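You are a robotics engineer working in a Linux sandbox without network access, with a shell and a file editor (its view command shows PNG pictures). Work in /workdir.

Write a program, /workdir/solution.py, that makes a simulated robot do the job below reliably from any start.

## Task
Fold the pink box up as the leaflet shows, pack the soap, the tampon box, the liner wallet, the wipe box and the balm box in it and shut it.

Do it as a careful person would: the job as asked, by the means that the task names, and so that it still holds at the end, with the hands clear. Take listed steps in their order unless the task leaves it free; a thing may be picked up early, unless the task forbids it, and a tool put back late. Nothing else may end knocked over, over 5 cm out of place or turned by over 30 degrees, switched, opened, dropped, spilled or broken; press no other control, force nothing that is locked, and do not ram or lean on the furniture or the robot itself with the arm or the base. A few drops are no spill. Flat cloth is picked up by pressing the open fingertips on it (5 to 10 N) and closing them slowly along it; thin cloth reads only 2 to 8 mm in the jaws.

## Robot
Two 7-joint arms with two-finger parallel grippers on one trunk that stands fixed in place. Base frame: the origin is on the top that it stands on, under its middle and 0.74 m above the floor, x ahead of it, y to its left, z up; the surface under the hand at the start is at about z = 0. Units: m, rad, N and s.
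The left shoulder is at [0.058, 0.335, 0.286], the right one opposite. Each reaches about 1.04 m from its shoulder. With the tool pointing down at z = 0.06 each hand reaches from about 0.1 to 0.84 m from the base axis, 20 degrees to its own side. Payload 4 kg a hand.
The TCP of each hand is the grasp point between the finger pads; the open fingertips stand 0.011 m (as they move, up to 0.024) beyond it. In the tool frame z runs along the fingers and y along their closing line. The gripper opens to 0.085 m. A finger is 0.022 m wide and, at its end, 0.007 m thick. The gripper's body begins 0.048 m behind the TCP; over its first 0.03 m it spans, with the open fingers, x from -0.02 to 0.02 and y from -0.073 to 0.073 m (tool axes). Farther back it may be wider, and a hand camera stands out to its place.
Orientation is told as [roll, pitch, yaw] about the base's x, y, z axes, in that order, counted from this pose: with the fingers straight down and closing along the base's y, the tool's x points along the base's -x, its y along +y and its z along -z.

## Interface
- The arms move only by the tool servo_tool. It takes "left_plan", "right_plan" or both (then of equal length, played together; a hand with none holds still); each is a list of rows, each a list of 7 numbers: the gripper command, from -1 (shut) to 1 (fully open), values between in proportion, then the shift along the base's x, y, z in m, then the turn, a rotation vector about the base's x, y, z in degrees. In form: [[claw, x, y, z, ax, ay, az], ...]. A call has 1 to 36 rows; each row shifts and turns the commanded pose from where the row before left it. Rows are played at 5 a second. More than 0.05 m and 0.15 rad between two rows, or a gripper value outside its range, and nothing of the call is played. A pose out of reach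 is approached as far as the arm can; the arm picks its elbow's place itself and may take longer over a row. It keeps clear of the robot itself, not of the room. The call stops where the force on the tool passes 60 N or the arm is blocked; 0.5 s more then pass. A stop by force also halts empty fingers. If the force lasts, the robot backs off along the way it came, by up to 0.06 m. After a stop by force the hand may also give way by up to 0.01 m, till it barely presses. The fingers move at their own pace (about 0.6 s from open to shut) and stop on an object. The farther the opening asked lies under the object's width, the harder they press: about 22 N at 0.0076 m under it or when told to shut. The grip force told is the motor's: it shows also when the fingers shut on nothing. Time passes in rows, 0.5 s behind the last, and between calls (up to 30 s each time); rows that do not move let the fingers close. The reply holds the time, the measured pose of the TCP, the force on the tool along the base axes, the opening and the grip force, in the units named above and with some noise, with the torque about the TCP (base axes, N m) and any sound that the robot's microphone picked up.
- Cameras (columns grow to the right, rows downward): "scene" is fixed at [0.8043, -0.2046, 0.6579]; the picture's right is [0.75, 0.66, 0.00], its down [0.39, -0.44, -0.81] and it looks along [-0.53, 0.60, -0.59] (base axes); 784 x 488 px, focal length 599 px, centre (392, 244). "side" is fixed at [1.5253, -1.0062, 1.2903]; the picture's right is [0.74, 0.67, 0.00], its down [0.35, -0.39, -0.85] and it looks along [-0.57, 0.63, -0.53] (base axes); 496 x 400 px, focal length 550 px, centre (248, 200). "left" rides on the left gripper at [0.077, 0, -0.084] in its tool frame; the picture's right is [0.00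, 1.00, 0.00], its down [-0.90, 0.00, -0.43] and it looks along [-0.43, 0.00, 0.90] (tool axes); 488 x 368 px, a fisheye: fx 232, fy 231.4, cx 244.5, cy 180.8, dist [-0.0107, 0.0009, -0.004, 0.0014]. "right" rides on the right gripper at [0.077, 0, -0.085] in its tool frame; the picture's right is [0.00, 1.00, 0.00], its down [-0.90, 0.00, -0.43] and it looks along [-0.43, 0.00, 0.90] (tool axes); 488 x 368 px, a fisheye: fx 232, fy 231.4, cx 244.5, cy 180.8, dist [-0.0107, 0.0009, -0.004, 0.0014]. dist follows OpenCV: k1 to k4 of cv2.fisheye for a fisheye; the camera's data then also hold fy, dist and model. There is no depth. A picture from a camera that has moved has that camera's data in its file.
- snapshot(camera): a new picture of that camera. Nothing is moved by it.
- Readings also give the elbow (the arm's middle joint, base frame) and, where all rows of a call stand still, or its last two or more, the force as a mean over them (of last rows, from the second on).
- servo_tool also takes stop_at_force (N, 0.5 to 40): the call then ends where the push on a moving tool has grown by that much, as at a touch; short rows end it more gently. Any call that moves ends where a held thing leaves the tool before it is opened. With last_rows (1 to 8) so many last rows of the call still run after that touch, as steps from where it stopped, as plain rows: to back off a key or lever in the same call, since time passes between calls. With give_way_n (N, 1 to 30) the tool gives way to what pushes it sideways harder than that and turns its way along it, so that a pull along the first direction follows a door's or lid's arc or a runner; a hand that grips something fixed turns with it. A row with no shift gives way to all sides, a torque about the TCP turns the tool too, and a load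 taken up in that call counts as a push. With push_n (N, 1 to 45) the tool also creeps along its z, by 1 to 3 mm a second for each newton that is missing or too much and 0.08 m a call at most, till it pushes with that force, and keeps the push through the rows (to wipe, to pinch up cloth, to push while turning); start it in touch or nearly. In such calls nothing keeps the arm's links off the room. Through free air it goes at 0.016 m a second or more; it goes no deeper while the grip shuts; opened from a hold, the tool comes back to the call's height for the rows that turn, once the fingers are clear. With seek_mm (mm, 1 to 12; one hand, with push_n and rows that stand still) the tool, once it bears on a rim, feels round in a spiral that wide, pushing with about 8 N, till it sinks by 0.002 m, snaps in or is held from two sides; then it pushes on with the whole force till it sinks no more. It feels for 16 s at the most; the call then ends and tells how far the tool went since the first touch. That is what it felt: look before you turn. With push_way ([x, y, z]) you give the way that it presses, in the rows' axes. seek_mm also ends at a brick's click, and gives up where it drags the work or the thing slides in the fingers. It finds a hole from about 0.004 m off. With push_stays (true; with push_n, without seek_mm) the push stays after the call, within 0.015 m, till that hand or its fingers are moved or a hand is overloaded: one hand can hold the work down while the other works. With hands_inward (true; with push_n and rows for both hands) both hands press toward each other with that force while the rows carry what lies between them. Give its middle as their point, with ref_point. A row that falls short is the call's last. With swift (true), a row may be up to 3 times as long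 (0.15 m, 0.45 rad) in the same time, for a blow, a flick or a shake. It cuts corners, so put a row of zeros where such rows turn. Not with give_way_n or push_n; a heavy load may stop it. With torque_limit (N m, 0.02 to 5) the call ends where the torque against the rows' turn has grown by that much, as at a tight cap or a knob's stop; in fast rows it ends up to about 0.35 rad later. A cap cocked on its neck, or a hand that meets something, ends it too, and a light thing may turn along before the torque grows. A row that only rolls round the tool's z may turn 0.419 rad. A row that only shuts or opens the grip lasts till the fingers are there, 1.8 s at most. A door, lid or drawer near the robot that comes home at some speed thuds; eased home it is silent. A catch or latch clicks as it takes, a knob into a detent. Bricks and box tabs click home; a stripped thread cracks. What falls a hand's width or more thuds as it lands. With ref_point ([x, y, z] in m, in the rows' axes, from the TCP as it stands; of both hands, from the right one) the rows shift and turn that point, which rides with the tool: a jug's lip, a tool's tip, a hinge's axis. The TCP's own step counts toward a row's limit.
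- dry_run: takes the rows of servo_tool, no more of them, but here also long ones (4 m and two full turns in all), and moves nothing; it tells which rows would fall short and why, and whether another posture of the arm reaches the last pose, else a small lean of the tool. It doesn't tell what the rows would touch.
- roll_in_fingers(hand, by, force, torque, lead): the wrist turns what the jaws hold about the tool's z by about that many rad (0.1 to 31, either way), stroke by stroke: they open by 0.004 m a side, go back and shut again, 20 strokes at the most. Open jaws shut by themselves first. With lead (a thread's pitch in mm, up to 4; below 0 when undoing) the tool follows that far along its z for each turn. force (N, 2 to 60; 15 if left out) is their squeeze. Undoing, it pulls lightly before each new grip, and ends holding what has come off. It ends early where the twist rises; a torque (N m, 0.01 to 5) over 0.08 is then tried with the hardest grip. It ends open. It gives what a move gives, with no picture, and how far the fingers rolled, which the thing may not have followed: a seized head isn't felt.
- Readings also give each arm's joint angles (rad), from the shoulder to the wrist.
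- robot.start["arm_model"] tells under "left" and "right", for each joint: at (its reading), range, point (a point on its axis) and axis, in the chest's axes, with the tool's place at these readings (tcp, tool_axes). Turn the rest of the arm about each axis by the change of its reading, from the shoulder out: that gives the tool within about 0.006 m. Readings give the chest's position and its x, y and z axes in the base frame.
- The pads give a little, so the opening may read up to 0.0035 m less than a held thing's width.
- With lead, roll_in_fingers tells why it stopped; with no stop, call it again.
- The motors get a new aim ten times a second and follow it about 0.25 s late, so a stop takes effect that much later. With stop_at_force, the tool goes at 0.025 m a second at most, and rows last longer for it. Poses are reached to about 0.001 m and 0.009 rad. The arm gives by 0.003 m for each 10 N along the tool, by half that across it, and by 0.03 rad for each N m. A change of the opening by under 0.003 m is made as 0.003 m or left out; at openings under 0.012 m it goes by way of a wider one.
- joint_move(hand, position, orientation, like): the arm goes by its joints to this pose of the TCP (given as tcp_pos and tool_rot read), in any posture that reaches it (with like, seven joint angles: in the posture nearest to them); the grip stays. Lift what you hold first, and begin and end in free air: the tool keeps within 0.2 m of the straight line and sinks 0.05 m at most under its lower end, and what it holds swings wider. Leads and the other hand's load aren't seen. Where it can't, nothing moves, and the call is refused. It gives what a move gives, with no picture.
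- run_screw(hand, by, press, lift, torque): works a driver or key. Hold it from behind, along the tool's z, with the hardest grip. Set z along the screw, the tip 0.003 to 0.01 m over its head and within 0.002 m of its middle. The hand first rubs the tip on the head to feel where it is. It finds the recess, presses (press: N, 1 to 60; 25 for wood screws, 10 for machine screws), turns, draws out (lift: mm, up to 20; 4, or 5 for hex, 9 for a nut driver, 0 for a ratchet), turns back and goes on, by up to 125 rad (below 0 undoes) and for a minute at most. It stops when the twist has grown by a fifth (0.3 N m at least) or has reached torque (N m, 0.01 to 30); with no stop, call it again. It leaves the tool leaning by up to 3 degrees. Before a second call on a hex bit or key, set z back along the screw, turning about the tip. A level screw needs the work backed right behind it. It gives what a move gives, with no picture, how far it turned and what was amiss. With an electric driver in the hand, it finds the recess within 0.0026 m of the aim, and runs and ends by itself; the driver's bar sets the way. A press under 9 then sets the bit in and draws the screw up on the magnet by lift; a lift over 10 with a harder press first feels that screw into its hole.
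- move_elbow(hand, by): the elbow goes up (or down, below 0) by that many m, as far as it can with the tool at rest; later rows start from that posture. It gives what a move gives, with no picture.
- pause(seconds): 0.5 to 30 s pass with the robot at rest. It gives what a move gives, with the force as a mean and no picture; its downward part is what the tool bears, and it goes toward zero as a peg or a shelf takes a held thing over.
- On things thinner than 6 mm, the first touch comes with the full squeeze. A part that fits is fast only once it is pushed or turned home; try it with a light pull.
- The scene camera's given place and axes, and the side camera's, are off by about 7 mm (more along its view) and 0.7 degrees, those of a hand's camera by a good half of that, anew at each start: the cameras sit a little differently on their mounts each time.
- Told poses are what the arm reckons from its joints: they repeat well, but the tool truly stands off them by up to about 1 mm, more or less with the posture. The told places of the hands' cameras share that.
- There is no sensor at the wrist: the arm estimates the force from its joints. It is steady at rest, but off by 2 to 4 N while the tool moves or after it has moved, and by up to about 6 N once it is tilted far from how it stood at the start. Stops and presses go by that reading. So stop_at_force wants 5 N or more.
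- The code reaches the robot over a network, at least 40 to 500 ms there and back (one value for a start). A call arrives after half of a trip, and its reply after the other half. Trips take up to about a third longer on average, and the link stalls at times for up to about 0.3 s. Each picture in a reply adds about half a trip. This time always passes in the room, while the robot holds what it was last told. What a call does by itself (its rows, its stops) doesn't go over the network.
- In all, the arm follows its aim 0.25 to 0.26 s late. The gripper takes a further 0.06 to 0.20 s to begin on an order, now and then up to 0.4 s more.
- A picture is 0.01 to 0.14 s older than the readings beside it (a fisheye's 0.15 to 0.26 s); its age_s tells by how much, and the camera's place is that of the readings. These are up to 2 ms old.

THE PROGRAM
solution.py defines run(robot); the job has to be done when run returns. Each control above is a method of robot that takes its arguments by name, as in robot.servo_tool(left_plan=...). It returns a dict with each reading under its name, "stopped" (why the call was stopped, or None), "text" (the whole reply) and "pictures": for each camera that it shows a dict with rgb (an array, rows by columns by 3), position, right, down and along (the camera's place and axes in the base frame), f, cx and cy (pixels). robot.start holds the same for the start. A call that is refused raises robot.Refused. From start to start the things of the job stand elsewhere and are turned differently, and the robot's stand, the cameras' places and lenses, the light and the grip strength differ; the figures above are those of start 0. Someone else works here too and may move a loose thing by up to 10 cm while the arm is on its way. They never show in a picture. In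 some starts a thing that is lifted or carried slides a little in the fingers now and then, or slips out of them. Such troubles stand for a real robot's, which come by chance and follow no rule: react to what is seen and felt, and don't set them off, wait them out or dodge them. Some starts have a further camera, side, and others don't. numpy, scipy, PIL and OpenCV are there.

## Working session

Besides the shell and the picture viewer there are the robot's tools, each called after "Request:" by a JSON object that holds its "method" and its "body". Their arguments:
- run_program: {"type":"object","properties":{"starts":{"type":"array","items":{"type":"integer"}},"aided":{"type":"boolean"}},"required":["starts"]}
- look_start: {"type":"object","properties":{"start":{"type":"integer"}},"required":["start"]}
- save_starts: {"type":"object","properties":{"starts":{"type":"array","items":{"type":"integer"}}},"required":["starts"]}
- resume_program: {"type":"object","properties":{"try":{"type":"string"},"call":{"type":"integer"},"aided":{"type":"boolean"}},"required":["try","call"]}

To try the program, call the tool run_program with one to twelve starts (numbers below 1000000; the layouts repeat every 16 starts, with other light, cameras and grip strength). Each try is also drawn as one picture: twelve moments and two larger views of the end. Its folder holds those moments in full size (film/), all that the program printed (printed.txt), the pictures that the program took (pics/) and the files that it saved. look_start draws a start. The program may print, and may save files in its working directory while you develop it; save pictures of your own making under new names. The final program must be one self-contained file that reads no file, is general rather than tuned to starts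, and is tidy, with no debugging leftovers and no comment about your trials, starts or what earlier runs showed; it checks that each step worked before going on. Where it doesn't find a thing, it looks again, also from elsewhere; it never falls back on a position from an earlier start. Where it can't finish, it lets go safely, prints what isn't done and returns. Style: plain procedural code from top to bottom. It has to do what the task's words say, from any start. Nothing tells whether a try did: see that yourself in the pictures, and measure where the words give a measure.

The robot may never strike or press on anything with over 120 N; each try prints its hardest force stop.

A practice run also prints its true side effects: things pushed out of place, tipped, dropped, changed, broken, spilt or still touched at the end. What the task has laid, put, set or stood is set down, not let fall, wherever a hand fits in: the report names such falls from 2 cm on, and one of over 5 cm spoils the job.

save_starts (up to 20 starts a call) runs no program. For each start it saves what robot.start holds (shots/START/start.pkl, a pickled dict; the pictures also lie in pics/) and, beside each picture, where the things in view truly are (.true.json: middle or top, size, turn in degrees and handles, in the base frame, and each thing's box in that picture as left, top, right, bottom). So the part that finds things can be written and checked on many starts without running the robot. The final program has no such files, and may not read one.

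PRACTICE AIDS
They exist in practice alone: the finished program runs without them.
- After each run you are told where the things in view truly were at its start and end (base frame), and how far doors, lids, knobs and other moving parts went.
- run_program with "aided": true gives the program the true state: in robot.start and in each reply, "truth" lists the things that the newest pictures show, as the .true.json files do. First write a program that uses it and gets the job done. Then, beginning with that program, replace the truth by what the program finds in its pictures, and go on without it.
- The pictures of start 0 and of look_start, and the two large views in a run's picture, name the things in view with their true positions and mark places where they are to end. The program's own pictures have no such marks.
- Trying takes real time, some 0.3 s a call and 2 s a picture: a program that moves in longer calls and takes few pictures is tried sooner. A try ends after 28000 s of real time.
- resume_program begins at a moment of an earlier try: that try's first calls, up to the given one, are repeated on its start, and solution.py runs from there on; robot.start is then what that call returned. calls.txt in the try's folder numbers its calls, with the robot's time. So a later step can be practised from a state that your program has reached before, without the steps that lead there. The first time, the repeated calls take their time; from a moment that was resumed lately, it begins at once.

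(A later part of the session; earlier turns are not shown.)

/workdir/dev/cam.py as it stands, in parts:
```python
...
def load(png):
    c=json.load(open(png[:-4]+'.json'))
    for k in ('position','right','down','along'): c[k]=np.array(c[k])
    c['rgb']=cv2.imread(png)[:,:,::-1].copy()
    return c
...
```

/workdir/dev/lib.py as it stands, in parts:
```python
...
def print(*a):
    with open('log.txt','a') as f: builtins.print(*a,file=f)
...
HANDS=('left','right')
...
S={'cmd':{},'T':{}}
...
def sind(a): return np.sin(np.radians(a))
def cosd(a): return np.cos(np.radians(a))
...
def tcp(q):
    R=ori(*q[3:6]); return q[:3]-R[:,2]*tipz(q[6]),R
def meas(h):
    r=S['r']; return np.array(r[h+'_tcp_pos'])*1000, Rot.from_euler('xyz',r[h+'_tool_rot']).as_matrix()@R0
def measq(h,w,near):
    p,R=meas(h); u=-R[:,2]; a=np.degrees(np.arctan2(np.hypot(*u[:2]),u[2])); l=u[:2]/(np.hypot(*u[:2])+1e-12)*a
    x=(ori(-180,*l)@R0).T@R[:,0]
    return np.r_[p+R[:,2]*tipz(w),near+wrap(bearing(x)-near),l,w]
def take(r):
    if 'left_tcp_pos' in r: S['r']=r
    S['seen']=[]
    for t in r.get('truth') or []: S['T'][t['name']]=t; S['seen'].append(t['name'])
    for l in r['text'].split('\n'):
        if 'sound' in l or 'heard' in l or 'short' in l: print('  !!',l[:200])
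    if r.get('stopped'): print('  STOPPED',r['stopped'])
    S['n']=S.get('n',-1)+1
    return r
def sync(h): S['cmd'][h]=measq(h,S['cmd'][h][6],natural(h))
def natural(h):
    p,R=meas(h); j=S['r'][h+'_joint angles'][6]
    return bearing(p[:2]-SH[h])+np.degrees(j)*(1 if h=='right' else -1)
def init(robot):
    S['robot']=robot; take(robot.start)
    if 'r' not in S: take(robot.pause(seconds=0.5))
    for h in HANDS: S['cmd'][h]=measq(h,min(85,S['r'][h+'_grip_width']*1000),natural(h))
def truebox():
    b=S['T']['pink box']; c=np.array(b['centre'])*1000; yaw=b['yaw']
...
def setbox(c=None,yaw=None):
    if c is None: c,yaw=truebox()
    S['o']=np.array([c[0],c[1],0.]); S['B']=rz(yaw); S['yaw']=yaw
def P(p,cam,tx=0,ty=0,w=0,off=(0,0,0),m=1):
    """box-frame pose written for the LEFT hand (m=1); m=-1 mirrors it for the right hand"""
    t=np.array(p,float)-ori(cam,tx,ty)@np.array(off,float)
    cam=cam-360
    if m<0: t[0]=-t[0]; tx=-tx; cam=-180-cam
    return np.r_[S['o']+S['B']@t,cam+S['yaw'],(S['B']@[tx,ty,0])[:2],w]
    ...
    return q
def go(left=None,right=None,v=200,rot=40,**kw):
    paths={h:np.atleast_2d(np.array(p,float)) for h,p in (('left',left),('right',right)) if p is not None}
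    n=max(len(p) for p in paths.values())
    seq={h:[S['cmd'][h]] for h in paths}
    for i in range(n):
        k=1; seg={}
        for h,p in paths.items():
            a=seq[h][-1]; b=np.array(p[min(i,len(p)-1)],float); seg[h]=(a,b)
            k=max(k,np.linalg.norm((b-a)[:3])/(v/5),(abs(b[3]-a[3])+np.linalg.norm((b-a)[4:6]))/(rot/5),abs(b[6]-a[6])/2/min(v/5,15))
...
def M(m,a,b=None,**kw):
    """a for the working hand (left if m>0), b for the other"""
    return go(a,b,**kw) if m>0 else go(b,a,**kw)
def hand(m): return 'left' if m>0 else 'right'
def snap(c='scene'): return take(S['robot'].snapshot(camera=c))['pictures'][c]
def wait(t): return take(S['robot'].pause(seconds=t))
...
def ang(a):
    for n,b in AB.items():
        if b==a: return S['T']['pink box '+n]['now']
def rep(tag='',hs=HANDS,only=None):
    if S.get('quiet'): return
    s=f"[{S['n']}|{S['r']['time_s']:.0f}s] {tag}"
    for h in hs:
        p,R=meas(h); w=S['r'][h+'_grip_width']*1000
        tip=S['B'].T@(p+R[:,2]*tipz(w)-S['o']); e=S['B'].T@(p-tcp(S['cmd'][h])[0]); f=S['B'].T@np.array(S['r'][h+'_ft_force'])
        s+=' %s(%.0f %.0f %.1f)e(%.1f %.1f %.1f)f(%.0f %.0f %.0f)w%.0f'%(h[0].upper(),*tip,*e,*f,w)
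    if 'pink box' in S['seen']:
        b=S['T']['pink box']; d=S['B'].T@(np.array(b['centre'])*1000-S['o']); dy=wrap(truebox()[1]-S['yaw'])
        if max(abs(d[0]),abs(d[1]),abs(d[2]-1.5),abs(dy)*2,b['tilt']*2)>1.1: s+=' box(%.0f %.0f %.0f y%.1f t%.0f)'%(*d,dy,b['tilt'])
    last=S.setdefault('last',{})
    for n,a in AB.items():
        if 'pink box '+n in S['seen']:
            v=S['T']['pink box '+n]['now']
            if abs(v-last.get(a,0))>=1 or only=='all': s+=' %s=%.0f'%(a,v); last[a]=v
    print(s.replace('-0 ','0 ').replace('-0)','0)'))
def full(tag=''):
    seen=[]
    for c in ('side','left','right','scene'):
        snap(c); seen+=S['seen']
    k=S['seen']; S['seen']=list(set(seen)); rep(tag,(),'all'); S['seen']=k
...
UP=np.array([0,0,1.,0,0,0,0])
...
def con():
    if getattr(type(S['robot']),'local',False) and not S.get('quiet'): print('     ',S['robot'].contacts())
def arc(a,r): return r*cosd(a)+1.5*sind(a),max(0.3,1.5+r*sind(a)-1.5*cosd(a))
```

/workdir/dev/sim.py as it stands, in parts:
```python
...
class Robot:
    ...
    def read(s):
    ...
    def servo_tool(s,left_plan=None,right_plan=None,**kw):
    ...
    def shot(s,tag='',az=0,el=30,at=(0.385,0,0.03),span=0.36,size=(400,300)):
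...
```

```bash
cd /workdir && cat dev/s1.py dev/e2.py dev/e3.py dev/e0.py; cat dev/mk.sh dev/lg.sh; nproc; free -g
```

```text
def side(m):
    g=lambda d,z:P((111.5+d,0,z),360,w=0,off=(-11,0,0),m=m); f=lambda a,r:g(*arc(a,r)); L=45.3
    hq=P((40,0,0),360,10,m=-m); H=[hand(m)]
    M(m,[f(0,L+6)+70*UP,f(0,L+6)+8*UP],[hq+70*UP,hq+8*UP],v=240)
    M(m,[f(0,L+6),f(0,L-8)],hq-4*UP,v=40); rep('in',H)
    M(m,[f(a,L-8)+UP*6*sind(a) for a in range(7,57,7)],v=60); rep('56',H)
    M(m,[g(L-12,L+5),g(L+4,L),g(L+4,7)],v=150); rep('off',H)
    M(m,[g((L-3)*cosd(a),L*sind(a)-13) for a in range(25,86,10)]+[f(a,32) for a in (100,115,130,140,150)],v=60); rep('fold',H); con()
    if m>0: wait(8)
    M(m,[f(120,36),f(90,38),f(62,44),f(62,44)+40*UP],[hq-4*UP]*3+[hq+70*UP],v=120); rep('rel',())
def ear(m,e,sa=72):
    def f(u,v,s,w,lean):
        p=(111.5+s*cosd(sa)-u*sind(sa),e*(70.8+v),1.5+s*sind(sa)+u*cosd(sa))
        return P(p,270,lean,w=w,off=(0,w/2,0),m=m)
    hq=P((40,0,0),270,15,m=-m); H=[hand(m)]; l=90-sa; d=36
    if e<0: M(m,[f(-20,d,25,56,0)+50*UP,f(-20,d,25,56,0)],[hq+70*UP,hq+8*UP],v=240); M(m,None,hq-1*UP,v=40)
    else: M(m,[f(-20,d,25,56,0)+50*UP,f(-20,d,25,56,0)],v=240)
    shot('a')
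    M(m,[f(0,d,24,56,0),f(20,d-4,22,56,6),f(34,16,20,56,12)],v=80); rep('b',H); con(); shot('b')
    M(m,[f(36,-10,20,56,l),f(26,-d,20,44,l)],v=80); rep('c',H); con(); shot('c')
    M(m,[f(10,-d,20,16,l),f(0,-d,20,0,l),f(0,-d,20,0,l)],v=40); rep('d',H); con(); shot('d')
    M(m,[f(12,-d,20,24,l),f(16,-d,70,32,l)],v=100); rep('e',H)
    if e>0: M(m,None,hq+70*UP)
def arc(a,r): return r*cosd(a)+1.5*sind(a),max(0.3,1.5+r*sind(a)-1.5*cosd(a))
def run(robot):
    init(robot); setbox(); x=round(S['o'][0]); H=['right']
    if x==376:
        hp=(30,165); f=lambda a,r:P((107.1+arc(a,r)[0],200,arc(a,r)[1]),180,w=40,off=(11,0,0),m=-1); L=36.4; ty=-30; seq=(30,90,120,150,175)
    elif x==314:
        hp=(40,0); f=lambda a,r:P((132,-70.8-arc(a,r)[0],arc(a,r)[1]),90,w=0,off=(11,0,0),m=-1); L=58.7; ty=-10; seq=(30,90,120,150,175)
    else:
        hp=(70,30); f=lambda a,r:P((25,-74-arc(a,r)[0],arc(a,r)[1]),90,w=0,off=(11,0,0),m=-1); L=95.5; ty=-5; seq=(10,20,40,60,90,120)
    up=np.array([0,0,1,0,0,0,0])
    hq=P((*hp,0),90,15,ty)
    go([hq+50*up,hq+8*up],[f(0,L+5)+50*up,f(0,L+5)+8*up],v=240,rot=42)
    go(hq-3*up,f(0,L+5),v=30); snap('right')
    go(None,f(0,L-8),v=30); rep('in',H)
    a0=0
    for A in seq:
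        go(None,[f(a,L-8-max(0,min(4,(a-40)/10))) for a in np.arange(a0,A+1,5)[1:]],v=60); rep('fold%d'%A,H); a0=A
        if A==90 or A==seq[-1]:
            a0=A-100 if A>100 else 15
            go(None,[f(a,L-12) for a in np.linspace(A,a0,6)],v=200); rep('rel',())
    full()
def run(robot):
    init(robot); snap(); setbox()
    go([420,330,150,45,0,0,0],[330,-50,100,0,0,0,0],v=240,rot=42)
    side(-1)
    sa=72; f=lambda s,w:P((111.5+s*cosd(sa),20,1.5+s*sind(sa)),270,90-sa,w=w,m=-1)
    go([380,300,120,90,0,0,0],[f(75,40),f(15,40)]); go(None,[f(15,0)]*2,v=60); rep('grip')
    setbox((385,0),90)
    go(None,f(16,0),v=100); go(None,f(15,0)); rep('moved')
    go(None,[f(15,30),f(75,30)],v=100); snap(); rep('off'); setbox()
    side(1)
    for m in (1,-1):
        for e in (-1,1): ear(m,e)
    full()
def park(name,x,lean):
    t=S['T'][name]; c=np.array(t['centre'])*1000; wd=t['size'][1]*1000; h='right'
    b=bearing(c[:2]-SH[h]); cam=b+wrap(2*(t['yaw']-b))/2
    l=lean*np.array([cosd(cam),sind(cam)]); z=4+11*sind(lean)
    go(None,[[c[0],c[1],90,cam,*l,85],[c[0],c[1],z,cam,*l,wd+16]])
    go(None,[at(h,w=wd-8)]*3,v=60)
    go(None,[at(h,z=z+35),[x,-300,z+35,0,lean,0,wd-8],[x,-300,z,0,lean,0,wd-8]],v=150)
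    go(None,[at(h,w=wd+16)]*3+[at(h,z=90,w=wd+16)])
def run(robot):
    init(robot); setbox()
    park('soap',410,0); park('liner wallet',330,0)
    t=S['T']['tampon box']
    go(None,[[300,-100,100,68,0,0,85],[165,-156,90,68,6,14,85],[165,-156,7,68,6,14,75]]); go(None,[at('right',w=48)]*3,v=60)
    go(None,[at('right',z=40),[250,-200,40,30,13,7.5,48],[250,-300,40,0,15,0,48],[250,-300,7,0,15,0,48]]); go(None,[at('right',w=75)]*3+[at('right',z=90,w=75)])
    snap(); setbox()
    go([400,450,200,90,0,0,85],[[330,-150,120,45,0,0,85],P((0,30,60),180,w=85,m=-1)+[0,0,0,0,0,0,0]]); rep('above')
    go(None,P((0,30,8),180,w=85,m=-1)); go(None,P((0,30,0),180,w=85,m=-1),v=20); rep('press',['right'])
    y0=S['yaw']; setbox((380,0),y0)
    go(None,P((0,30,0),180,w=85,m=-1),v=80); rep('drag',['right'])
    setbox((380,0),90)
    go(None,P((0,30,0),180,w=85,m=-1),rot=10); rep('turn',['right'])
    go([380,250,150,0,0,0,0],[at('right',z=100)]); go(None,[380,-250,150,0,0,0,0])
    snap(); rep('end'); print(S['r']['text'])
#!/bin/bash
cat /workdir/dev/lib.py "$@" > /workdir/solution.py
#!/bin/bash
# last n runs' logs
for d in $(ls -d /workdir/runs/*/ | sort -V | tail -${1:-1}); do echo "== $d"; cat $d/log.txt; done
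2
               total        used        free      shared  buff/cache   available
Mem:               3           0           3           0           0           3
Swap:              0           0           0
```

View /workdir/start0/pics/000_scene.png

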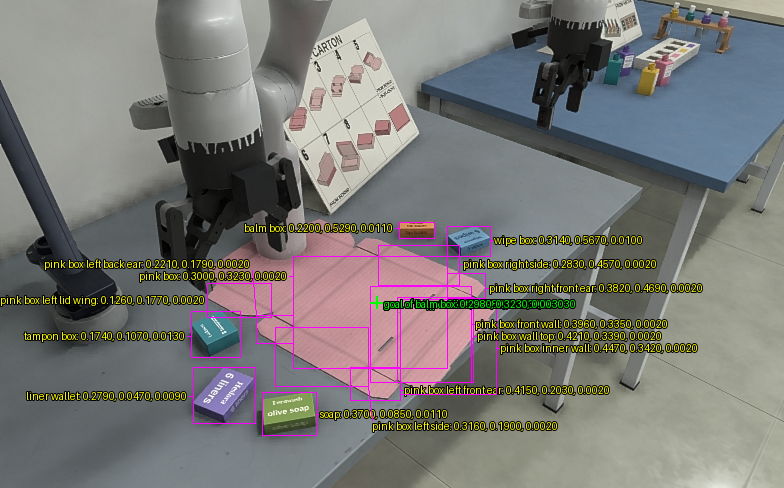

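```bash
cd /workdir && ls runs runs/010* && cat runs/010*/log.txt && cat runs/010*/calls.txt | head -40 && python3 -c "
import json
t=json.load(open('shots/4/pics/'+__import__('os').listdir('shots/4/pics')[0].split('_')[0]+'_scene.true.json'))
for x in (t if isinstance(t,list) else t.get('things',t)): print(x)
" | cut -c1-420; cat dev/cam.py dev/mont.py
```

```text
runs:
002_start12
003_start14
004_start4
005_start4
006_start4
007_start4
008_start4
009_start11
009_start2
009_start9
010_start4

runs/010_start4:
calls.txt
film
film.png
log.txt
pics
printed.txt
solution.py
[4|44s] in R(-167 -1 0.8)e(-7.2 -0.6 0.5)f(-10 3 4)w0
[5|46s] 56 R(-145 -1 37.3)e(-0.7 -0.5 0.7)f(-4 -1 2)w0
[6|48s] off R(-173 -1 7.6)e(-1.5 -0.7 0.6)f(-1 1 1)w0
[7|51s] fold R(-97 -1 18.7)e(-1.2 -1.2 -0.1)f(-1 1 2)w0
[8|53s] rel
[10|58s] grip L(47 -75 120.5)e(-0.2 -0.9 0.5)f(0 1 0)w0 R(-117 19 16.3)e(-0.8 -1.1 0.5)f(-2 1 2)w0
[12|62s] moved L(300 4 120.5)e(-0.1 -0.9 0.5)f(-1 1 0)w0 R(-117 19 16.5)e(-1.1 -0.9 0.7)f(-2 1 2)w0 box(242 71 2 y8.6 t0)
[14|64s] off L(300 4 120.5)e(-0.1 -0.9 0.5)f(-1 1 0)w0 R(-135 19 73.4)e(-0.8 -0.7 0.5)f(-2 1 0)w30 box(242 71 2 y8.6 t0)
[16|69s] in L(164 -2 1.0)e(4.0 -2.2 0.7)f(12 1 0)w0 box(-3 -2 2 y-0.2 t0)
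[17|71s] 56 L(144 -1 37.3)e(-0.2 -0.9 0.7)f(2 1 0)w0 box(-4 -1 2 y0.0 t0) RS=1
[18|73s] off L(171 -1 7.9)e(-0.7 -0.8 0.9)f(-1 0 -1)w0 box(-4 -1 2 y-0.0 t0)
[19|76s] fold L(95 -1 18.9)e(-0.5 -1.0 0.1)f(0 -1 1)w0 box(-3 -2 2 y-0.1 t0)
[21|86s] rel box(-3 -2 2 y-0.2 t0)
[24|93s] b L(112 -88 25.4)e(-0.9 -0.9 0.2)f(0 -1 -1)w56 box(-3 -2 2 y-0.1 t0)
[25|94s] c L(113 -35 22.1)e(-1.1 -0.2 0.3)f(1 -1 0)w44 box(-3 -2 2 y-0.1 t0)
[26|95s] d L(116 -35 20.8)e(-1.2 -0.4 0.2)f(-1 0 1)w0 box(-3 -2 2 y-0.1 t0)
[27|97s] e L(132 -36 68.2)e(-0.9 -0.6 0.1)f(1 -1 0)w32 box(-3 -2 2 y-0.1 t0)
  !! left hand out of reach, approached as far as the arm can: row 3 (row 3: joint 4 at its end (1 is at the shoulder); short by 0.032 m and 0.07 rad)
  !! left hand out of reach, approached as far as the arm can: row 1 (row 1: joint 4 at its end (1 is at the shoulder); short by 0.012 m and 0.017 rad)
[29|100s] b L(150 41 70.0)e(0.0 -0.0 -0.0)f(1 0 0)w56 box(-3 -2 2 y-0.1 t0)
  !! left hand out of reach, approached as far as the arm can: row 1 (row 1: joint 4 at its end (1 is at the shoulder); short by 0.011 m and 0.035 rad)
[30|101s] c L(149 41 69.0)e(0.0 0.0 -0.0)f(1 1 -1)w56 box(-3 -2 2 y-0.1 t0)
[31|104s] d L(117 34 20.7)e(0.0 -1.3 0.1)f(1 1 1)w0 box(-3 -2 2 y-0.1 t0)
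[32|106s] e L(133 36 68.2)e(0.0 0.7 0.1)f(-1 1 0)w32 box(-3 -2 2 y-0.1 t0)
[36|112s] b R(-114 -87 26.0)e(-0.9 0.1 0.7)f(-3 0 -1)w57 box(-3 -2 2 y-0.1 t0)
[37|113s] c R(-115 -34 22.5)e(-1.1 0.4 0.8)f(-1 1 2)w44 box(-3 -2 2 y-0.2 t0)
[38|115s] d R(-119 -36 21.7)e(-1.1 -0.8 1.1)f(-2 0 0)w0 box(-3 -2 2 y-0.2 t0)
[39|117s] e R(-134 -35 69.4)e(-0.7 -0.3 1.3)f(-2 1 0)w32 box(-3 -2 2 y-0.2 t0)
[41|120s] b R(-113 86 25.3)e(-0.4 -0.5 -0.0)f(0 3 0)w56 box(-3 -2 2 y-0.2 t0)
[42|122s] c R(-115 34 22.4)e(-0.9 -0.7 0.6)f(-2 2 2)w44 box(-3 -2 2 y-0.2 t0)
[43|123s] d R(-118 34 21.2)e(-0.9 -0.8 0.6)f(-2 2 -1)w0 box(-3 -2 2 y-0.2 t0)
[44|125s] e R(-134 35 68.1)e(-1.1 -0.1 0.0)f(-1 2 2)w32 box(-3 -2 2 y-0.1 t0)
[49|126s]  box(-3 -2 2 y-0.2 t0) LS=0 RS=1 LFE=0 RFE=0 LBE=0 RBE=0 FW=0 WT=0 BW=0
1 6.7 s servo_tool
2 8.4 s servo_tool
3 11.4 s servo_tool
4 13.2 s servo_tool
5 17.2 s servo_tool
6 18.9 s servo_tool
7 23.1 s servo_tool
8 24.9 s servo_tool
9 28.7 s servo_tool
10 30.1 s servo_tool
11 33.5 s servo_tool
12 35.3 s servo_tool
13 35.4 s snapshot
14 35.5 s snapshot
15 39.6 s servo_tool
16 42.8 s servo_tool
17 44.2 s servo_tool
18 46.4 s servo_tool
19 47.9 s servo_tool
20 50.9 s servo_tool
21 52.9 s servo_tool
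22 56.8 s servo_tool
23 58.1 s servo_tool
24 61.4 s servo_tool
25 62.1 s servo_tool
26 64.0 s servo_tool
27 64.0 s snapshot
28 67.7 s servo_tool
29 69.1 s servo_tool
30 71.3 s servo_tool
31 72.7 s servo_tool
32 75.7 s servo_tool
33 84.3 s pause
34 86.3 s servo_tool
35 89.8 s servo_tool
36 90.8 s servo_tool
37 92.6 s servo_tool
38 94.0 s servo_tool
39 95.4 s servo_tool
40 97.2 s servo_tool
{'name': 'pink box', 'centre': [0.314, 0.242, 0.002], 'size': [0.223, 0.148, 0.003], 'yaw': 99.0, 'tilt': 0, 'foot_top_z': [0.0, 0.003], 'box': [294, 270, 459, 388]}
{'name': 'soap', 'centre': [0.338, -0.088, 0.011], 'size': [0.066, 0.042, 0.022], 'yaw': 148.0, 'tilt': 0, 'foot_top_z': [0.0, 0.022], 'box': [146, 378, 195, 428]}
{'name': 'pink box inside', 'top': [0.312, 0.241, 0.003], 'size': [0.196, 0.111], 'yaw': 99.0}
{'name': 'tampon box', 'centre': [0.165, -0.156, 0.013], 'size': [0.056, 0.05, 0.026], 'yaw': 158.0, 'tilt': 0, 'foot_top_z': [0.0, 0.026], 'box': [83, 312, 129, 351]}
{'name': 'liner wallet', 'centre': [0.315, 0.014, 0.009], 'size': [0.07, 0.05, 0.018], 'yaw': -71.0, 'tilt': 0, 'foot_top_z': [0.0, 0.018], 'box': [208, 343, 267, 394]}
{'name': 'wipe box', 'centre': [0.405, 0.599, 0.01], 'size': [0.066, 0.044, 0.02], 'yaw': -3.0, 'tilt': 0, 'foot_top_z': [0.0, 0.02], 'box': [571, 273, 618, 314]}
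{'name': 'balm box', 'centre': [0.336, 0.46, 0.011], 'size': [0.066, 0.022, 0.022], 'yaw': 140.0, 'tilt': 0, 'foot_top_z': [0.0, 0.022], 'box': [491, 271, 511, 309]}
{'name': 'pink box left side', 'centre': [0.334, 0.109, 0.002], 'moves': 'turns', 'axis': [-0.99, -0.15, 0.0], 'pivot': [0.331, 0.131, 0.002], 'now': 0.0, 'shut_open': [90.0, 0.0], 'box': [269, 324, 338, 400]}
{'name': 'pink box left front ear', 'centre': [0.432, 0.124, 0.002], 'handles': [[0.453, 0.136, 0.002]], 'moves': 'turns', 'axis': [0.15, -0.99, 0.0], 'pivot': [0.404, 0.119, 0.002], 'now': -0.0, 'shut_open': [90.0, 0.0], 'box': [312, 387, 356, 426]}
{'name': 'pink box right front ear', 'centre': [0.392, 0.389, 0.002], 'handles': [[0.415, 0.388, 0.002]], 'moves': 'turns', 'axis': [0.15, -0.99, 0.0], 'pivot': [0.364, 0.385, 0.002], 'now': -0.0, 'shut_open': [90.0, 0.0], 'box': [460, 313, 497, 348]}
{'name': 'pink box left back ear', 'centre': [0.239, 0.095, 0.002], 'handles': [[0.219, 0.101, 0.002]], 'moves': 'turns', 'axis': [-0.15, 0.99, 0.0], 'pivot': [0.264, 0.098, 0.002], 'now': 0.0, 'shut_open': [90.0, 0.0], 'box': [262, 304, 293, 335]}
{'name': 'pink box right side', 'centre': [0.294, 0.374, 0.002], 'moves': 'turns', 'axis': [0.99, 0.15, 0.0], 'pivot': [0.297, 0.352, 0.002], 'now': 0.0, 'shut_open': [90.0, 0.0], 'box': [410, 262, 481, 324]}
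{'name': 'pink box left lid wing', 'centre': [0.144, 0.091, 0.002], 'handles': [[0.135, 0.077, 0.002]], 'moves': 'turns', 'axis': [-0.99, -0.15, 0.0], 'pivot': [0.144, 0.108, 0.002], 'now': 0.0, 'shut_open': [90.0, 0.0], 'box': [235, 258, 282, 304]}
{'name': 'pink box front wall', 'centre': [0.41, 0.256, 0.002], 'moves': 'turns', 'axis': [0.15, -0.99, 0.0], 'pivot': [0.387, 0.253, 0.002], 'now': -0.0, 'shut_open': [90.0, 0.0], 'box': [339, 325, 478, 411]}
{'name': 'pink box wall top', 'centre': [0.435, 0.26, 0.002], 'moves': 'turns', 'axis': [0.15, -0.99, 0.0], 'pivot': [0.432, 0.259, 0.002], 'now': -0.0, 'shut_open': [90.0, 0.0], 'box': [356, 345, 478, 412]}
{'name': 'pink box inner wall', 'centre': [0.46, 0.264, 0.002], 'handles': [[0.475, 0.266, 0.002]], 'moves': 'turns', 'axis': [0.15, -0.99, 0.0], 'pivot': [0.439, 0.26, 0.002], 'now': -0.0, 'shut_open': [90.0, 0.0], 'box': [358, 348, 494, 434]}
import numpy as np, json, cv2
def load(png):
    c=json.load(open(png[:-4]+'.json'))
    for k in ('position','right','down','along'): c[k]=np.array(c[k])
    c['rgb']=cv2.imread(png)[:,:,::-1].copy()
    return c
def project(c,P):
    d=np.asarray(P,float)-c['position']
    x,y,z=d@c['right'],d@c['down'],d@c['along']
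    if c.get('model')=='fisheye':
        r=np.hypot(x,y)+1e-12; t=np.arctan2(r,z); k=c['dist']
        td=t*(1+k[0]*t**2+k[1]*t**4+k[2]*t**6+k[3]*t**8)
        return np.stack([c['cx']+c['f']*td*x/r,c['cy']+c['fy']*td*y/r],-1)
    return np.stack([c['cx']+c['f']*x/z,c['cy']+c['f']*y/z],-1)
def rect(c,o,ex,ey,xr,yr,res):
    xs=np.arange(xr[0],xr[1],res);ys=np.arange(yr[0],yr[1],res)
    X,Y=np.meshgrid(xs,ys)
    P=np.asarray(o)+X[...,None]*np.asarray(ex)+Y[...,None]*np.asarray(ey)
    uv=project(c,P).astype(np.float32)
    return cv2.remap(c['rgb'],uv[...,0],uv[...,1],cv2.INTER_CUBIC)
def grid(im,xr,yr,res,step=0.01,lab=2):
    im=im.copy(); ov=im.copy()
    for k in range(int(np.ceil(xr[0]/step)),int(xr[1]/step)+1):
        u=int(round((k*step-xr[0])/res)); cv2.line(ov,(u,0),(u,im.shape[0]),(0,255,255) if k%5==0 else (0,0,255),1)
        if k%lab==0: cv2.putText(im,str(int(round(k*step*1000))),(u-10,10),0,0.35,(255,255,0),1); cv2.putText(ov,str(int(round(k*step*1000))),(u-10,10),0,0.35,(255,255,0),1)
    for k in range(int(np.ceil(yr[0]/step)),int(yr[1]/step)+1):
        v=int(round((k*step-yr[0])/res)); cv2.line(ov,(0,v),(im.shape[1],v),(0,255,255) if k%5==0 else (0,0,255),1)
        if k%lab==0: cv2.putText(im,str(int(round(k*step*1000))),(0,v),0,0.35,(255,255,0),1); cv2.putText(ov,str(int(round(k*step*1000))),(0,v),0,0.35,(255,255,0),1)
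    return cv2.addWeighted(im,0.8,ov,0.2,0)
def save(f,im): cv2.imwrite(f,im[:,:,::-1] if im.ndim==3 else im)
import sys
from PIL import Image
out=sys.argv[1]; cols=int(sys.argv[2]); sc=float(sys.argv[3]); fs=sys.argv[4:]
ims=[Image.open(f).convert('RGB') for f in fs]
ims=[i.resize((int(i.width*sc),int(i.height*sc)),Image.LANCZOS) for i in ims]
w=max(i.width for i in ims);h=max(i.height for i in ims)
W=Image.new('RGB',(w*cols,h*((len(ims)+cols-1)//cols)))
for j,i in enumerate(ims): W.paste(i,((j%cols)*w,(j//cols)*h))
W.save(out)
```

```bash
cd /workdir && cat > dev/e4.py <<'E'
def run(robot):
    init(robot); snap(); setbox(); m=-1; L=45.3; H=['right']
    go([420,330,150,45,0,0,0],[330,-50,100,0,0,0,0],v=240,rot=42)
    hq=P((0,0,0),360,12,m=-m)
    g=lambda d,z,w=0,l=0:P((111.5+d,0,z),360,l,w=w,off=(-11,0,0),m=m)
    M(m,[g(L+6,70),g(L+6,8)],[hq+70*UP,hq+8*UP],v=240); M(m,None,hq-6*UP,v=40); snap('right'); rep('hold')
    for z,ov,n,w,l in ((0.3,8,1,0,0),(-1,8,1,0,0),(-1,12,1,0,0),(-1,12,4,0,0),(-1,12,1,40,0),(-1,12,1,0,2),(-1,12,1,0,-3),(-1,16,1,0,0)):
        M(m,[g(L+4,z,w,l),g(L-ov,z,w,l)],v=40); rep('in %s'%((z,ov,n,w,l),),H)
        M(m,[g(L-ov,z+(4-z)*(i+1)/n,w,l) for i in range(n)],v=200); rep(' up %.1f'%(L*sind(ang('LS'))),H)
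        M(m,[g(L-ov,4+5*(i+1)/n,w,l) for i in range(n)],v=200); rep(' up %.1f'%(L*sind(ang('LS'))),H)
        M(m,[g(L+4,9,w,l)],v=100)
E
dev/mk.sh dev/e4.py
```

```text
(no output)
```

Request:
{"method": "resume_program", "body": {"try": "008_start4", "call": 13, "aided": true}}

```text
start 4: the program ran to its end; ended at 78 s after 38 calls; force stops 0; side effects: care box is still touched; picture: runs/011_start4/film.png
truly, at the start (base frame, m): pink box middle [0.314, 0.242, 0.002], turned 99.0 degrees; soap middle [0.338, -0.088, 0.011], turned 148.0 degrees; pink box inside top [0.312, 0.241, 0.003], turned 99.0 degrees; tampon box middle [0.165, -0.156, 0.013], turned 158.0 degrees; liner wallet middle [0.315, 0.014, 0.009], turned -71.0 degrees; wipe box middle [0.405, 0.599, 0.01], turned -3.0 degrees; balm box middle [0.336, 0.46, 0.011], turned 140.0 degrees; pink box left side middle [0.334, 0.109, 0.002], turned to 0.0 degrees (shut 90.0, open 0.0); pink box left front ear middle [0.432, 0.124, 0.002], turned to -0.0 degrees (shut 90.0, open 0.0); pink box right front ear middle [0.392, 0.389, 0.002], turned to -0.0 degrees (shut 90.0, open 0.0); pink box left back ear middle [0.239, 0.095, 0.002], turned to 0.0 degrees (shut 90.0, open 0.0); pink box right side middle [0.294, 0.374, 0.002], turned to 0.0 degrees (shut 90.0, open 0.0); pink box left lid wing middle [0.144, 0.091, 0.002], turned to 0.0 degrees (shut 90.0, open 0.0); pink box front wall middle [0.41, 0.256, 0.002], turned to -0.0 degrees (shut 90.0, open 0.0); pink box wall top middle [0.435, 0.26, 0.002], turned to -0.0 degrees (shut 90.0, open 0.0); pink box inner wall middle [0.46, 0.264, 0.002], turned to -0.0 degrees (shut 90.0, open 0.0)
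truly, at the end (base frame, m): pink box middle [0.311, 0.257, 0.002], turned 99.0 degrees; soap middle [0.409, -0.301, 0.011], turned 180.0 degrees; pink box inside top [0.309, 0.257, 0.003], turned 99.0 degrees; tampon box middle [0.253, -0.3, 0.013], turned 90.0 degrees; liner wallet middle [0.332, -0.301, 0.009], turned 180.0 degrees; wipe box middle [0.405, 0.599, 0.01], turned -3.0 degrees; balm box middle [0.336, 0.46, 0.011], turned 140.0 degrees; pink box left side middle [0.332, 0.124, 0.002], turned to 1.3 degrees (shut 90.0, open 0.0); pink box front wall middle [0.407, 0.271, 0.002], turned to 0.0 degrees (shut 90.0, open 0.0); pink box back wall middle [0.216, 0.242, 0.002], turned to 0.0 degrees (shut 90.0, open 0.0); pink box left back ear middle [0.236, 0.11, 0.002], turned to 0.2 degrees (shut 90.0, open 0.0); pink box left front ear middle [0.43, 0.139, 0.002], turned to 0.0 degrees (shut 90.0, open 0.0); pink box wall top middle [0.432, 0.275, 0.002], turned to -0.0 degrees (shut 90.0, open 0.0); pink box right side middle [0.291, 0.389, 0.002], turned to 0.1 degrees (shut 90.0, open 0.0); pink box inner wall middle [0.457, 0.279, 0.002], turned to -0.0 degrees (shut 90.0, open 0.0); pink box right back ear middle [0.196, 0.375, 0.002], turned to 0.1 degrees (shut 90.0, open 0.0)
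truly, parts that move: pink box left side turns from 90 (shut) to 0 (open) degrees: 0 at the start, 0 to 8.8 on the way, 1.3 at the end; pink box left front ear turns from 90 (shut) to 0 (open) degrees: -0 at the start, -0 to -0 on the way, 0 at the end; pink box right front ear turns from 90 (shut) to 0 (open) degrees: -0 at the start, -0 to -0 on the way, -0 at the end; pink box left back ear turns from 90 (shut) to 0 (open) degrees: 0 at the start, 0 to 0.2 on the way, 0.2 at the end; pink box right side turns from 90 (shut) to 0 (open) degrees: 0 at the start, 0 to 0.1 on the way, 0.1 at the end; pink box left lid wing turns from 90 (shut) to 0 (open) degrees: 0 at the start, 0 to 0 on the way, 0 at the end; pink box front wall turns from 90 (shut) to 0 (open) degrees: -0 at the start, -0 to -0 on the way, 0 at the end; pink box wall top turns from 90 (shut) to 0 (open) degrees: -0 at the start, -0 to -0 on the way, -0 at the end
```

```bash
cd /workdir && dev/lg.sh
```

```text
== /workdir/runs/011_start4/
[5|44s] hold L(0 0 4.2)e(-0.3 0.1 10.2)f(4 3 32)w0 R(-175 -1 8.9)e(-1.1 -0.5 0.9)f(-2 0 2)w0
[6|45s] in (0.3, 8, 1, 0, 0) R(-167 -1 1.0)e(-7.2 -0.9 0.7)f(-10 2 4)w0
[7|46s]  up 1.7 R(-167 -1 2.6)e(-7.2 -0.9 -1.4)f(-10 -1 0)w0 LS=2
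[8|47s]  up 6.5 R(-167 -1 7.4)e(-6.6 -1.0 -1.6)f(-10 0 0)w0 LS=8
[10|49s] in (-1, 8, 1, 0, 0) R(-167 -1 -0.1)e(-7.3 -0.8 0.9)f(-12 3 4)w0 LS=0
[11|50s]  up 2.2 R(-167 -1 2.2)e(-7.1 -0.6 -1.8)f(-11 2 -1)w0 LS=3
[12|51s]  up 6.9 R(-167 -1 6.9)e(-6.7 -0.8 -2.1)f(-8 2 -1)w0 LS=9
[14|53s] in (-1, 12, 1, 0, 0) R(-167 0 -0.0)e(-11.1 -0.4 1.0)f(-16 4 5)w0 LS=0
[15|54s]  up 1.9 R(-167 0 1.7)e(-10.8 -0.3 -2.3)f(-15 1 1)w0 LS=2
[16|54s]  up 6.8 R(-167 0 6.6)e(-10.4 -0.3 -2.4)f(-14 1 -1)w0 LS=9
[18|57s] in (-1, 12, 4, 0, 0) R(-167 -1 0.1)e(-11.1 -0.9 1.1)f(-18 3 8)w0 LS=-0
[19|58s]  up 1.3 R(-167 -1 1.6)e(-10.8 -0.6 -2.4)f(-16 1 1)w0 LS=2
[20|59s]  up 6.1 R(-167 -1 6.2)e(-10.3 -0.8 -2.8)f(-15 0 0)w0 LS=8
[22|62s] in (-1, 12, 1, 40, 0) R(-167 -1 0.1)e(-10.8 -0.6 0.9)f(-17 6 8)w41 LS=0
[23|63s]  up 1.9 R(-167 0 1.9)e(-10.7 -0.4 -2.3)f(-15 3 1)w41 LS=2
[24|63s]  up 6.1 R(-166 -1 6.0)e(-10.0 -0.6 -3.2)f(-15 3 0)w41 LS=8
[26|66s] in (-1, 12, 1, 0, 2) R(-167 0 -0.0)e(-10.5 -0.2 1.4)f(-17 3 8)w0 LS=-0
[27|67s]  up 0.9 R(-167 0 1.1)e(-10.5 -0.0 -2.5)f(-16 1 0)w0 LS=1
[28|67s]  up 5.1 R(-166 0 5.3)e(-10.0 -0.2 -3.3)f(-14 0 0)w0 LS=6
  STOPPED stopped in row 1 (right hand): the held thing left the tool; the commanded pose is now the measured one
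[29|69s] stop L(0 0 4.9)e(0.2 0.2 10.9)f(1 0 3)w0 R(-173 0 8.6)e(-0.0 0.0 -0.0)f(-3 1 -1)w0 LS=0
[31|71s] in (-1, 12, 1, 0, -3) R(-158 -1 0.6)e(-2.6 -0.6 1.0)f(-6 0 5)w0 box(8 0 2 y0.5 t0)
[32|72s]  up 2.4 R(-158 0 3.8)e(-1.8 0.2 -0.8)f(-4 0 -1)w0 box(9 1 2 y0.3 t0) LS=3
[33|73s]  up 0.6 R(-156 0 9.0)e(0.2 0.3 -0.6)f(-2 -1 0)w0 box(9 1 2 y0.3 t0) LS=1
[35|75s] in (-1, 16, 1, 0, 0) R(-155 0 -0.2)e(-2.6 -0.4 0.8)f(-6 0 6)w0 box(12 0 2 y0.4 t0)
[36|76s]  up 1.0 R(-152 1 3.1)e(-0.2 0.7 -0.9)f(-3 0 0)w0 box(15 1 2 y0.2 t0)
[37|77s]  up 1.0 R(-152 1 8.7)e(0.1 0.5 -0.3)f(-1 1 2)w0 box(15 1 2 y0.2 t0)
```

```bash
cd /workdir
python3 - <<'E'
s=open('/workdir/dev/lib.py').read()
a=s.index('def go(left'); b=s.index('def M(m')
s=s[:a]+'''def mv(left=None,right=None,v=200,rot=40):
    """queue rows"""
    paths={h:np.atleast_2d(np.array(S['cmd'][h] if p is None else p,float)) for h,p in (('left',left),('right',right))}
    for i in range(max(len(p) for p in paths.values())):
        a=np.array([S['cmd'][h] for h in HANDS]); b=np.array([p[min(i,len(p)-1)] for p in paths.values()]); d=b-a
        turn=abs(d[:,3])+np.linalg.norm(d[:,4:6],axis=1)
        k=max(1,(np.linalg.norm(d[:,:3],axis=1)/(v/5)).max(),((np.linalg.norm(d[:,:3],axis=1)+turn*.45+abs(d[:,6])*.3)/49).max(),(turn/(rot/5)).max(),(abs(d[:,6])/2/min(v/5,15)).max())
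        k=int(np.ceil(k-1e-6))
        S['Q']+=[a+d*j/k for j in range(1,k+1)]
        for h,q in zip(HANDS,b): S['cmd'][h]=q
def play(**kw):
    Q=S['Q']; S['Q']=[]; r=S['r']
    while Q:
        plans={}
        for i,h in enumerate(HANDS):
            rows=[]
            for q in Q[:36]:
                (pa,Ra),(pb,Rb)=S['aim'][h],tcp(q[i]); S['aim'][h]=pb,Rb
                rows.append([float(np.clip(q[i][6]/42.5-1,-1,1))]+((pb-pa)/1000).tolist()+np.degrees(Rot.from_matrix(Rb@Ra.T).as_rotvec()).tolist())
            plans[h+'_plan']=rows
        r=take(S['robot'].servo_tool(**plans,**kw))
        for h in HANDS:
            if r['stopped'] or h+' hand out of reach' in r['text']: S['aim'][h]=meas(h)
        if 'hand out of reach' in r['text']: rep('reach'); raise SystemExit
        if r['stopped']:
            k=int(re.search(r'row (\\d+)',r['stopped']).group(1))
            if 'left the tool' not in r['stopped']:
                for i,h in enumerate(HANDS): S['cmd'][h]=Q[k-1][i]; sync(h)
                rep('stop'); break
            end=dict(S['cmd']); k=max(0,k-2)
            for i,h in enumerate(HANDS): S['cmd'][h]=Q[k][i]; sync(h)
            mv(*Q[k]); Q=S['Q']+Q[k+1:]; S['Q']=[]; S['cmd']=end
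        else: Q=Q[36:]
    return r
def go(left=None,right=None,v=200,rot=40,**kw):
    mv(left,right,v,rot); return play(**kw)
def N(m,a,b=None,**kw): return mv(a,b,**kw) if m>0 else mv(b,a,**kw)
'''+s[b:]
s=s.replace("    for h in HANDS: S['cmd'][h]=measq(h,min(85,S['r'][h+'_grip_width']*1000),natural(h))\n","""    S['Q']=[]; S['aim']={h:meas(h) for h in HANDS}
    if getattr(type(robot),'local',False): S['aim']={h:(robot.cmd[h][0]*1000,robot.cmd[h][1]) for h in HANDS}
    for h in HANDS: S['cmd'][h]=measq(h,min(85,S['r'][h+'_grip_width']*1000),natural(h))
""")
s=s.replace("def rep(tag='',hs=HANDS,only=None):\n","def rep(tag='',hs=HANDS,only=None):\n    if S['Q']: play()\n")
s=s.replace("def snap(c='scene'): return","def snap(c='scene'): play(); return")
s=s.replace("if r.get('stopped'): print('  STOPPED',r['stopped'])","if r.get('stopped'): print('  STOPPED',r['stopped'][:70])")
s+='''
class Quit(Exception): pass
def need(c,t=''):
    if not c: full('FAIL '+t); raise Quit
def run(robot):
    init(robot)
    try: main(); play()
    except Quit: pass
'''
s=s.replace("raise SystemExit","raise Quit")
open('/workdir/dev/lib.py','w').write(s)
E
sed -n 1,12p runs/011_start4/printed.txt | cut -c1-600; cat runs/008_start4/log.txt | tail -22 | cut -c1-300
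```

```text
[18|48s] turn R(0 30 2.7)e(-0.0 -0.1 3.0)f(-2 0 7)w84 box(79 24 2 y6.7 t0)
[21|54s] end L(249 1 150.3)e(-0.6 1.5 0.3)f(2 0 -1)w0 R(-249 0 149.2)e(0.6 0.1 -0.8)f(-2 0 1)w0 box(79 24 2 y6.7 t0)
time_s: 53.9
left_tcp_pos: [0.3785, 0.2494, 0.1744]
left_tool_rot: [-0.004, 0.002, -3.14]
left_ft_force: [0.5, 2.3, -0.7]
left_moment: [-0.18, 0.17, 0.03]
left_grip_width: 0.0
left_grip_force: 31.8
left_joint angles: [0.145, 0.236, -0.122, 2.077, 0.044, 0.833, -0.293]
left_elbow: [0.1571, 0.321, 0.6951]
right_tcp_pos: [0.3799, -0.2494, 0.1733]
right_tool_rot: [-0.005, -0.003, -3.142]
right_ft_force: [-0.3, -1.7, 1.3]
right_moment: [0.25, -0.03, -0.09]
right_grip_width: 0.0
right_grip_force: 32.0
right_joint angles: [0.66, 0.248, 0.511, 2.091, -0.168, 0.843, -0.049]
right_elbow: [0.1479, -0.27, 0.6931]
right joints allow a turn about the tool's z of: [4.189, -3.316]
chest position: [0.0, 0.0, 0.2856]
chest axes: [[1.0, 0.0, 0.0], [0.0, 1.0, 0.0], [0.0, 0.0, 1.0]]
```

```bash
cd /workdir && cat > dev/s1.py <<'E'
def pry(m,g,L,top=49):
    """g(d,z): finger face d from the hinge; lifts a flat panel of length L by its edge"""
    N(m,[g(L+5,-1),g(L-12,-1)],v=50)
    N(m,[g(L-12,z) for z in (3,5.5,8,11)]+[g(L*cosd(a)-13+a/7,L*sind(a)+3-a/14) for a in np.arange(np.degrees(15/L),top+1,np.degrees(5.9/L))],v=60)
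def side(m,hold=0):
    g=lambda d,z:P((111.5+d,0,z),360,w=0,off=(-11,0,0),m=m); f=lambda a,r:g(*arc(a,r)); L=45.3
    hq=P((25,0,0),360,12,m=-m); H=[hand(m)]; n='RS' if m>0 else 'LS'
    N(m,[g(L+5,70),g(L+5,8)],[hq+70*UP,hq+8*UP],v=240); N(m,None,hq-6*UP,v=40)
    pry(m,g,L); rep('pried',H); need(ang(n)>30)
    N(m,[g(L+4,36),g(L+4,5)],v=150); rep('off',H)
    N(m,[g((L-3)*cosd(a),L*sind(a)-13) for a in range(25,86,10)]+[f(a,32) for a in (100,115,130,140,150)],v=70); rep('fold',H); con()
    if hold: wait(hold)
    N(m,[f(120,36),f(90,38),f(62,44),f(62,44)+40*UP],[hq-6*UP]*3+[hq+70*UP],v=150); rep('rel',())
def ear(m,e,sa=72):
    def f(u,v,s,w,lean):
        p=(111.5+s*cosd(sa)-u*sind(sa),e*(70.8+v),1.5+s*sind(sa)+u*cosd(sa))
        return P(p,270,lean,w=w,off=(0,w/2,0),m=m)
    hq=P((40,0,0),270,15,m=-m); H=[hand(m)]; l=90-sa; d=36
    if e<0: N(m,[f(-20,d,25,56,0)+50*UP,f(-20,d,25,56,0)],[hq+70*UP,hq+8*UP],v=240); N(m,None,hq-4*UP,v=40)
    else: N(m,[f(-20,d,25,56,0)+50*UP,f(-20,d,25,56,0)],v=240)
    N(m,[f(0,d,24,56,0),f(20,d-4,22,56,6),f(34,16,20,56,12)],v=80); rep('b',H); con(); shot('b')
    N(m,[f(36,-10,20,56,l),f(26,-d,20,44,l)],v=80); rep('c',H); con(); shot('c')
    N(m,[f(10,-d,20,16,l),f(0,-d,20,0,l),f(0,-d,20,0,l)],v=40); rep('d',H); con(); shot('d')
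    N(m,[f(12,-d,20,24,l),f(16,-d,70,32,l)],v=100); rep('e',H)
    if e>0: N(m,None,hq+70*UP)
E
cat > dev/e3.py <<'E'
def main():
    snap(); setbox()
    mv([420,330,150,45,0,0,0],[330,-50,100,0,0,0,0],v=240,rot=42)
    side(-1)
    sa=72; f=lambda s,w:P((111.5+s*cosd(sa),20,1.5+s*sind(sa)),270,90-sa,w=w,m=-1)
    mv([380,300,120,90,0,0,0],[f(75,40),f(15,40)]); mv(None,[f(15,0)]*2,v=60); rep('grip')
    setbox((385,0),90)
    mv(None,f(16,0),v=100); mv(None,f(15,0)); rep('moved')
    mv(None,[f(15,30),f(75,30)],v=100); snap(); rep('off'); setbox()
    side(1,8)
    for m in (1,-1):
        for e in (-1,1): ear(m,e); need(abs(truebox()[1]-S['yaw'])<6)
    full()
E
cat > /tmp/t1.py <<'E'
def main():
    setbox(); side(1); ear(1,-1); ear(1,1)
E
python3 dev/sim.py dev/s1.py /tmp/t1.py && dev/mk.sh dev/s1.py dev/e3.py
```

```text
[1|6s] pried L(152 0 34.7)e(5.4 0.1 1.1)f(11 0 4)w0 RS=48
[2|7s] off L(171 0 5.2)e(-0.3 0.1 0.2)f(-1 0 1)w0 RS=20
[3|10s] fold L(99 0 22.9)e(3.9 0.0 4.1)f(8 0 13)w0 box(-1 0 1 y-0.0 t0) RS=137 RFE=-5 RBE=-5
      {'floor/right front ear': 26.8, 'floor/right back ear': 29.5, 'floor/rightaf': 17.4, 'floor/rightbf': 17.4, 'front wall/right front ear': 9.5, 'back wall/right back ear': 10.2, 'right side/leftaf': 7.3, 'right side/leftbf': 7.4}
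[4|12s] rel box(-1 0 2 y-0.0 t0) RS=70 RFE=0 RBE=-0
[5|16s] b L(114 -88 25.0)e(1.3 -1.3 0.1)f(3 -3 0)w55 box(-1 0 1 y-0.0 t0) RS=86 RFE=81
      {'floor/rightaf': 7.3, 'floor/rightbf': 16.0, 'leftaf/right front ear': 1.9}
[6|18s] c L(113 -36 21.5)e(-0.7 -1.2 -0.1)f(-1 -2 0)w43 box(-1 0 1 y-0.0 t0) RS=67 RFE=152
      {'floor/rightaf': 5.9, 'floor/rightbf': 17.3, 'leftaf/right front ear': 1.2}
[7|19s] d L(117 -35 20.5)e(-0.9 -0.2 0.0)f(-2 0 0)w3 box(-1 0 1 y-0.0 t0) RS=71 RFE=180
      {'floor/rightaf': 5.3, 'floor/rightbf': 17.9, 'right side/leftaf': 15.0, 'right side/leftbf': 16.4, 'leftaf/right front ear': 10.9, 'leftbf/right front ear': 8.1}
[8|20s] e L(133 -35 67.7)e(-0.4 -0.1 -0.2)f(-1 0 -1)w30 box(-1 0 1 y-0.0 t0) RS=70 RFE=95
[9|23s] b L(114 88 25.0)e(1.3 1.3 0.1)f(3 3 0)w55 box(-1 0 1 y0.0 t0) RS=85 RBE=81
      {'floor/rightaf': 5.1, 'floor/rightbf': 18.1, 'leftaf/right back ear': 1.9}
[10|24s] c L(113 36 21.6)e(-0.8 1.0 -0.0)f(-2 2 0)w43 box(-1 0 1 y-0.0 t0) RS=67 RBE=150
      {'floor/rightaf': 4.8, 'floor/rightbf': 18.3, 'leftaf/right back ear': 1.0}
[11|25s] d L(117 35 20.4)e(-0.9 -0.2 0.0)f(-2 0 0)w3 box(-1 0 1 y-0.0 t0) RS=71 RBE=180
      {'floor/rightaf': 4.7, 'floor/rightbf': 18.4, 'right side/leftaf': 14.2, 'right side/leftbf': 15.6, 'leftaf/right back ear': 11.7, 'leftbf/right back ear': 8.9}
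[12|27s] e L(133 35 67.7)e(-0.4 0.0 -0.2)f(-1 0 -1)w30 box(-1 0 1 y-0.0 t0) RS=70 RBE=95
real 7s
```

Request:
{"method": "resume_program", "body": {"try": "008_start4", "call": 13, "aided": true}}

```text
start 4: the program ran to its end; ended at 69 s after 15 calls; force stops 0; side effects: care box is still touched; picture: runs/012_start4/film.png
truly, at the start (base frame, m): pink box middle [0.314, 0.242, 0.002], turned 99.0 degrees; soap middle [0.338, -0.088, 0.011], turned 148.0 degrees; pink box inside top [0.312, 0.241, 0.003], turned 99.0 degrees; tampon box middle [0.165, -0.156, 0.013], turned 158.0 degrees; liner wallet middle [0.315, 0.014, 0.009], turned -71.0 degrees; wipe box middle [0.405, 0.599, 0.01], turned -3.0 degrees; balm box middle [0.336, 0.46, 0.011], turned 140.0 degrees; pink box left side middle [0.334, 0.109, 0.002], turned to 0.0 degrees (shut 90.0, open 0.0); pink box left front ear middle [0.432, 0.124, 0.002], turned to -0.0 degrees (shut 90.0, open 0.0); pink box right front ear middle [0.392, 0.389, 0.002], turned to -0.0 degrees (shut 90.0, open 0.0); pink box left back ear middle [0.239, 0.095, 0.002], turned to 0.0 degrees (shut 90.0, open 0.0); pink box right side middle [0.294, 0.374, 0.002], turned to 0.0 degrees (shut 90.0, open 0.0); pink box left lid wing middle [0.144, 0.091, 0.002], turned to 0.0 degrees (shut 90.0, open 0.0); pink box front wall middle [0.41, 0.256, 0.002], turned to -0.0 degrees (shut 90.0, open 0.0); pink box wall top middle [0.435, 0.26, 0.002], turned to -0.0 degrees (shut 90.0, open 0.0); pink box inner wall middle [0.46, 0.264, 0.002], turned to -0.0 degrees (shut 90.0, open 0.0)
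truly, at the end (base frame, m): pink box middle [0.385, -0.005, 0.002], turned 91.0 degrees; soap middle [0.409, -0.301, 0.011], turned 180.0 degrees; pink box inside top [0.383, -0.005, 0.003], turned 91.0 degrees; tampon box middle [0.253, -0.3, 0.013], turned 90.0 degrees; liner wallet middle [0.332, -0.301, 0.009], turned 180.0 degrees; wipe box middle [0.405, 0.599, 0.01], turned -3.0 degrees; balm box middle [0.336, 0.46, 0.011], turned 140.0 degrees; pink box right side middle [0.384, 0.129, 0.007], turned to 14.3 degrees (shut 90.0, open 0.0); pink box left side middle [0.386, -0.125, 0.023], turned to 68.9 degrees (shut 90.0, open 0.0); pink box front wall middle [0.482, -0.004, 0.002], turned to 0.1 degrees (shut 90.0, open 0.0); pink box back wall middle [0.288, -0.006, 0.002], turned to 0.1 degrees (shut 90.0, open 0.0); pink box right front ear middle [0.483, 0.129, 0.007], turned to 0.1 degrees (shut 90.0, open 0.0); pink box right back ear middle [0.288, 0.127, 0.007], turned to 0.3 degrees (shut 90.0, open 0.0); pink box wall top middle [0.508, -0.004, 0.002], turned to -0.0 degrees (shut 90.0, open 0.0); pink box left front ear middle [0.486, -0.124, 0.022], turned to -0.2 degrees (shut 90.0, open 0.0); pink box left back ear middle [0.29, -0.126, 0.022], turned to -0.3 degrees (shut 90.0, open 0.0)
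truly, parts that move: pink box left side turns from 90 (shut) to 0 (open) degrees: 0 at the start, 0 to 138.2 on the way, 68.9 at the end; pink box left front ear turns from 90 (shut) to 0 (open) degrees: -0 at the start, -5.8 to -0 on the way, -0.2 at the end; pink box right front ear turns from 90 (shut) to 0 (open) degrees: -0 at the start, -0 to 0.1 on the way, 0.1 at the end; pink box left back ear turns from 90 (shut) to 0 (open) degrees: 0 at the start, -5.8 to 0.1 on the way, -0.3 at the end; pink box right side turns from 90 (shut) to 0 (open) degrees: 0 at the start, 0 to 14.3 on the way, 14.3 at the end; pink box left lid wing turns from 90 (shut) to 0 (open) degrees: 0 at the start, 0 to 0 on the way, 0 at the end; pink box front wall turns from 90 (shut) to 0 (open) degrees: -0 at the start, -0 to 0.1 on the way, 0.1 at the end; pink box wall top turns from 90 (shut) to 0 (open) degrees: -0 at the start, -0 to -0 on the way, -0 at the end
```

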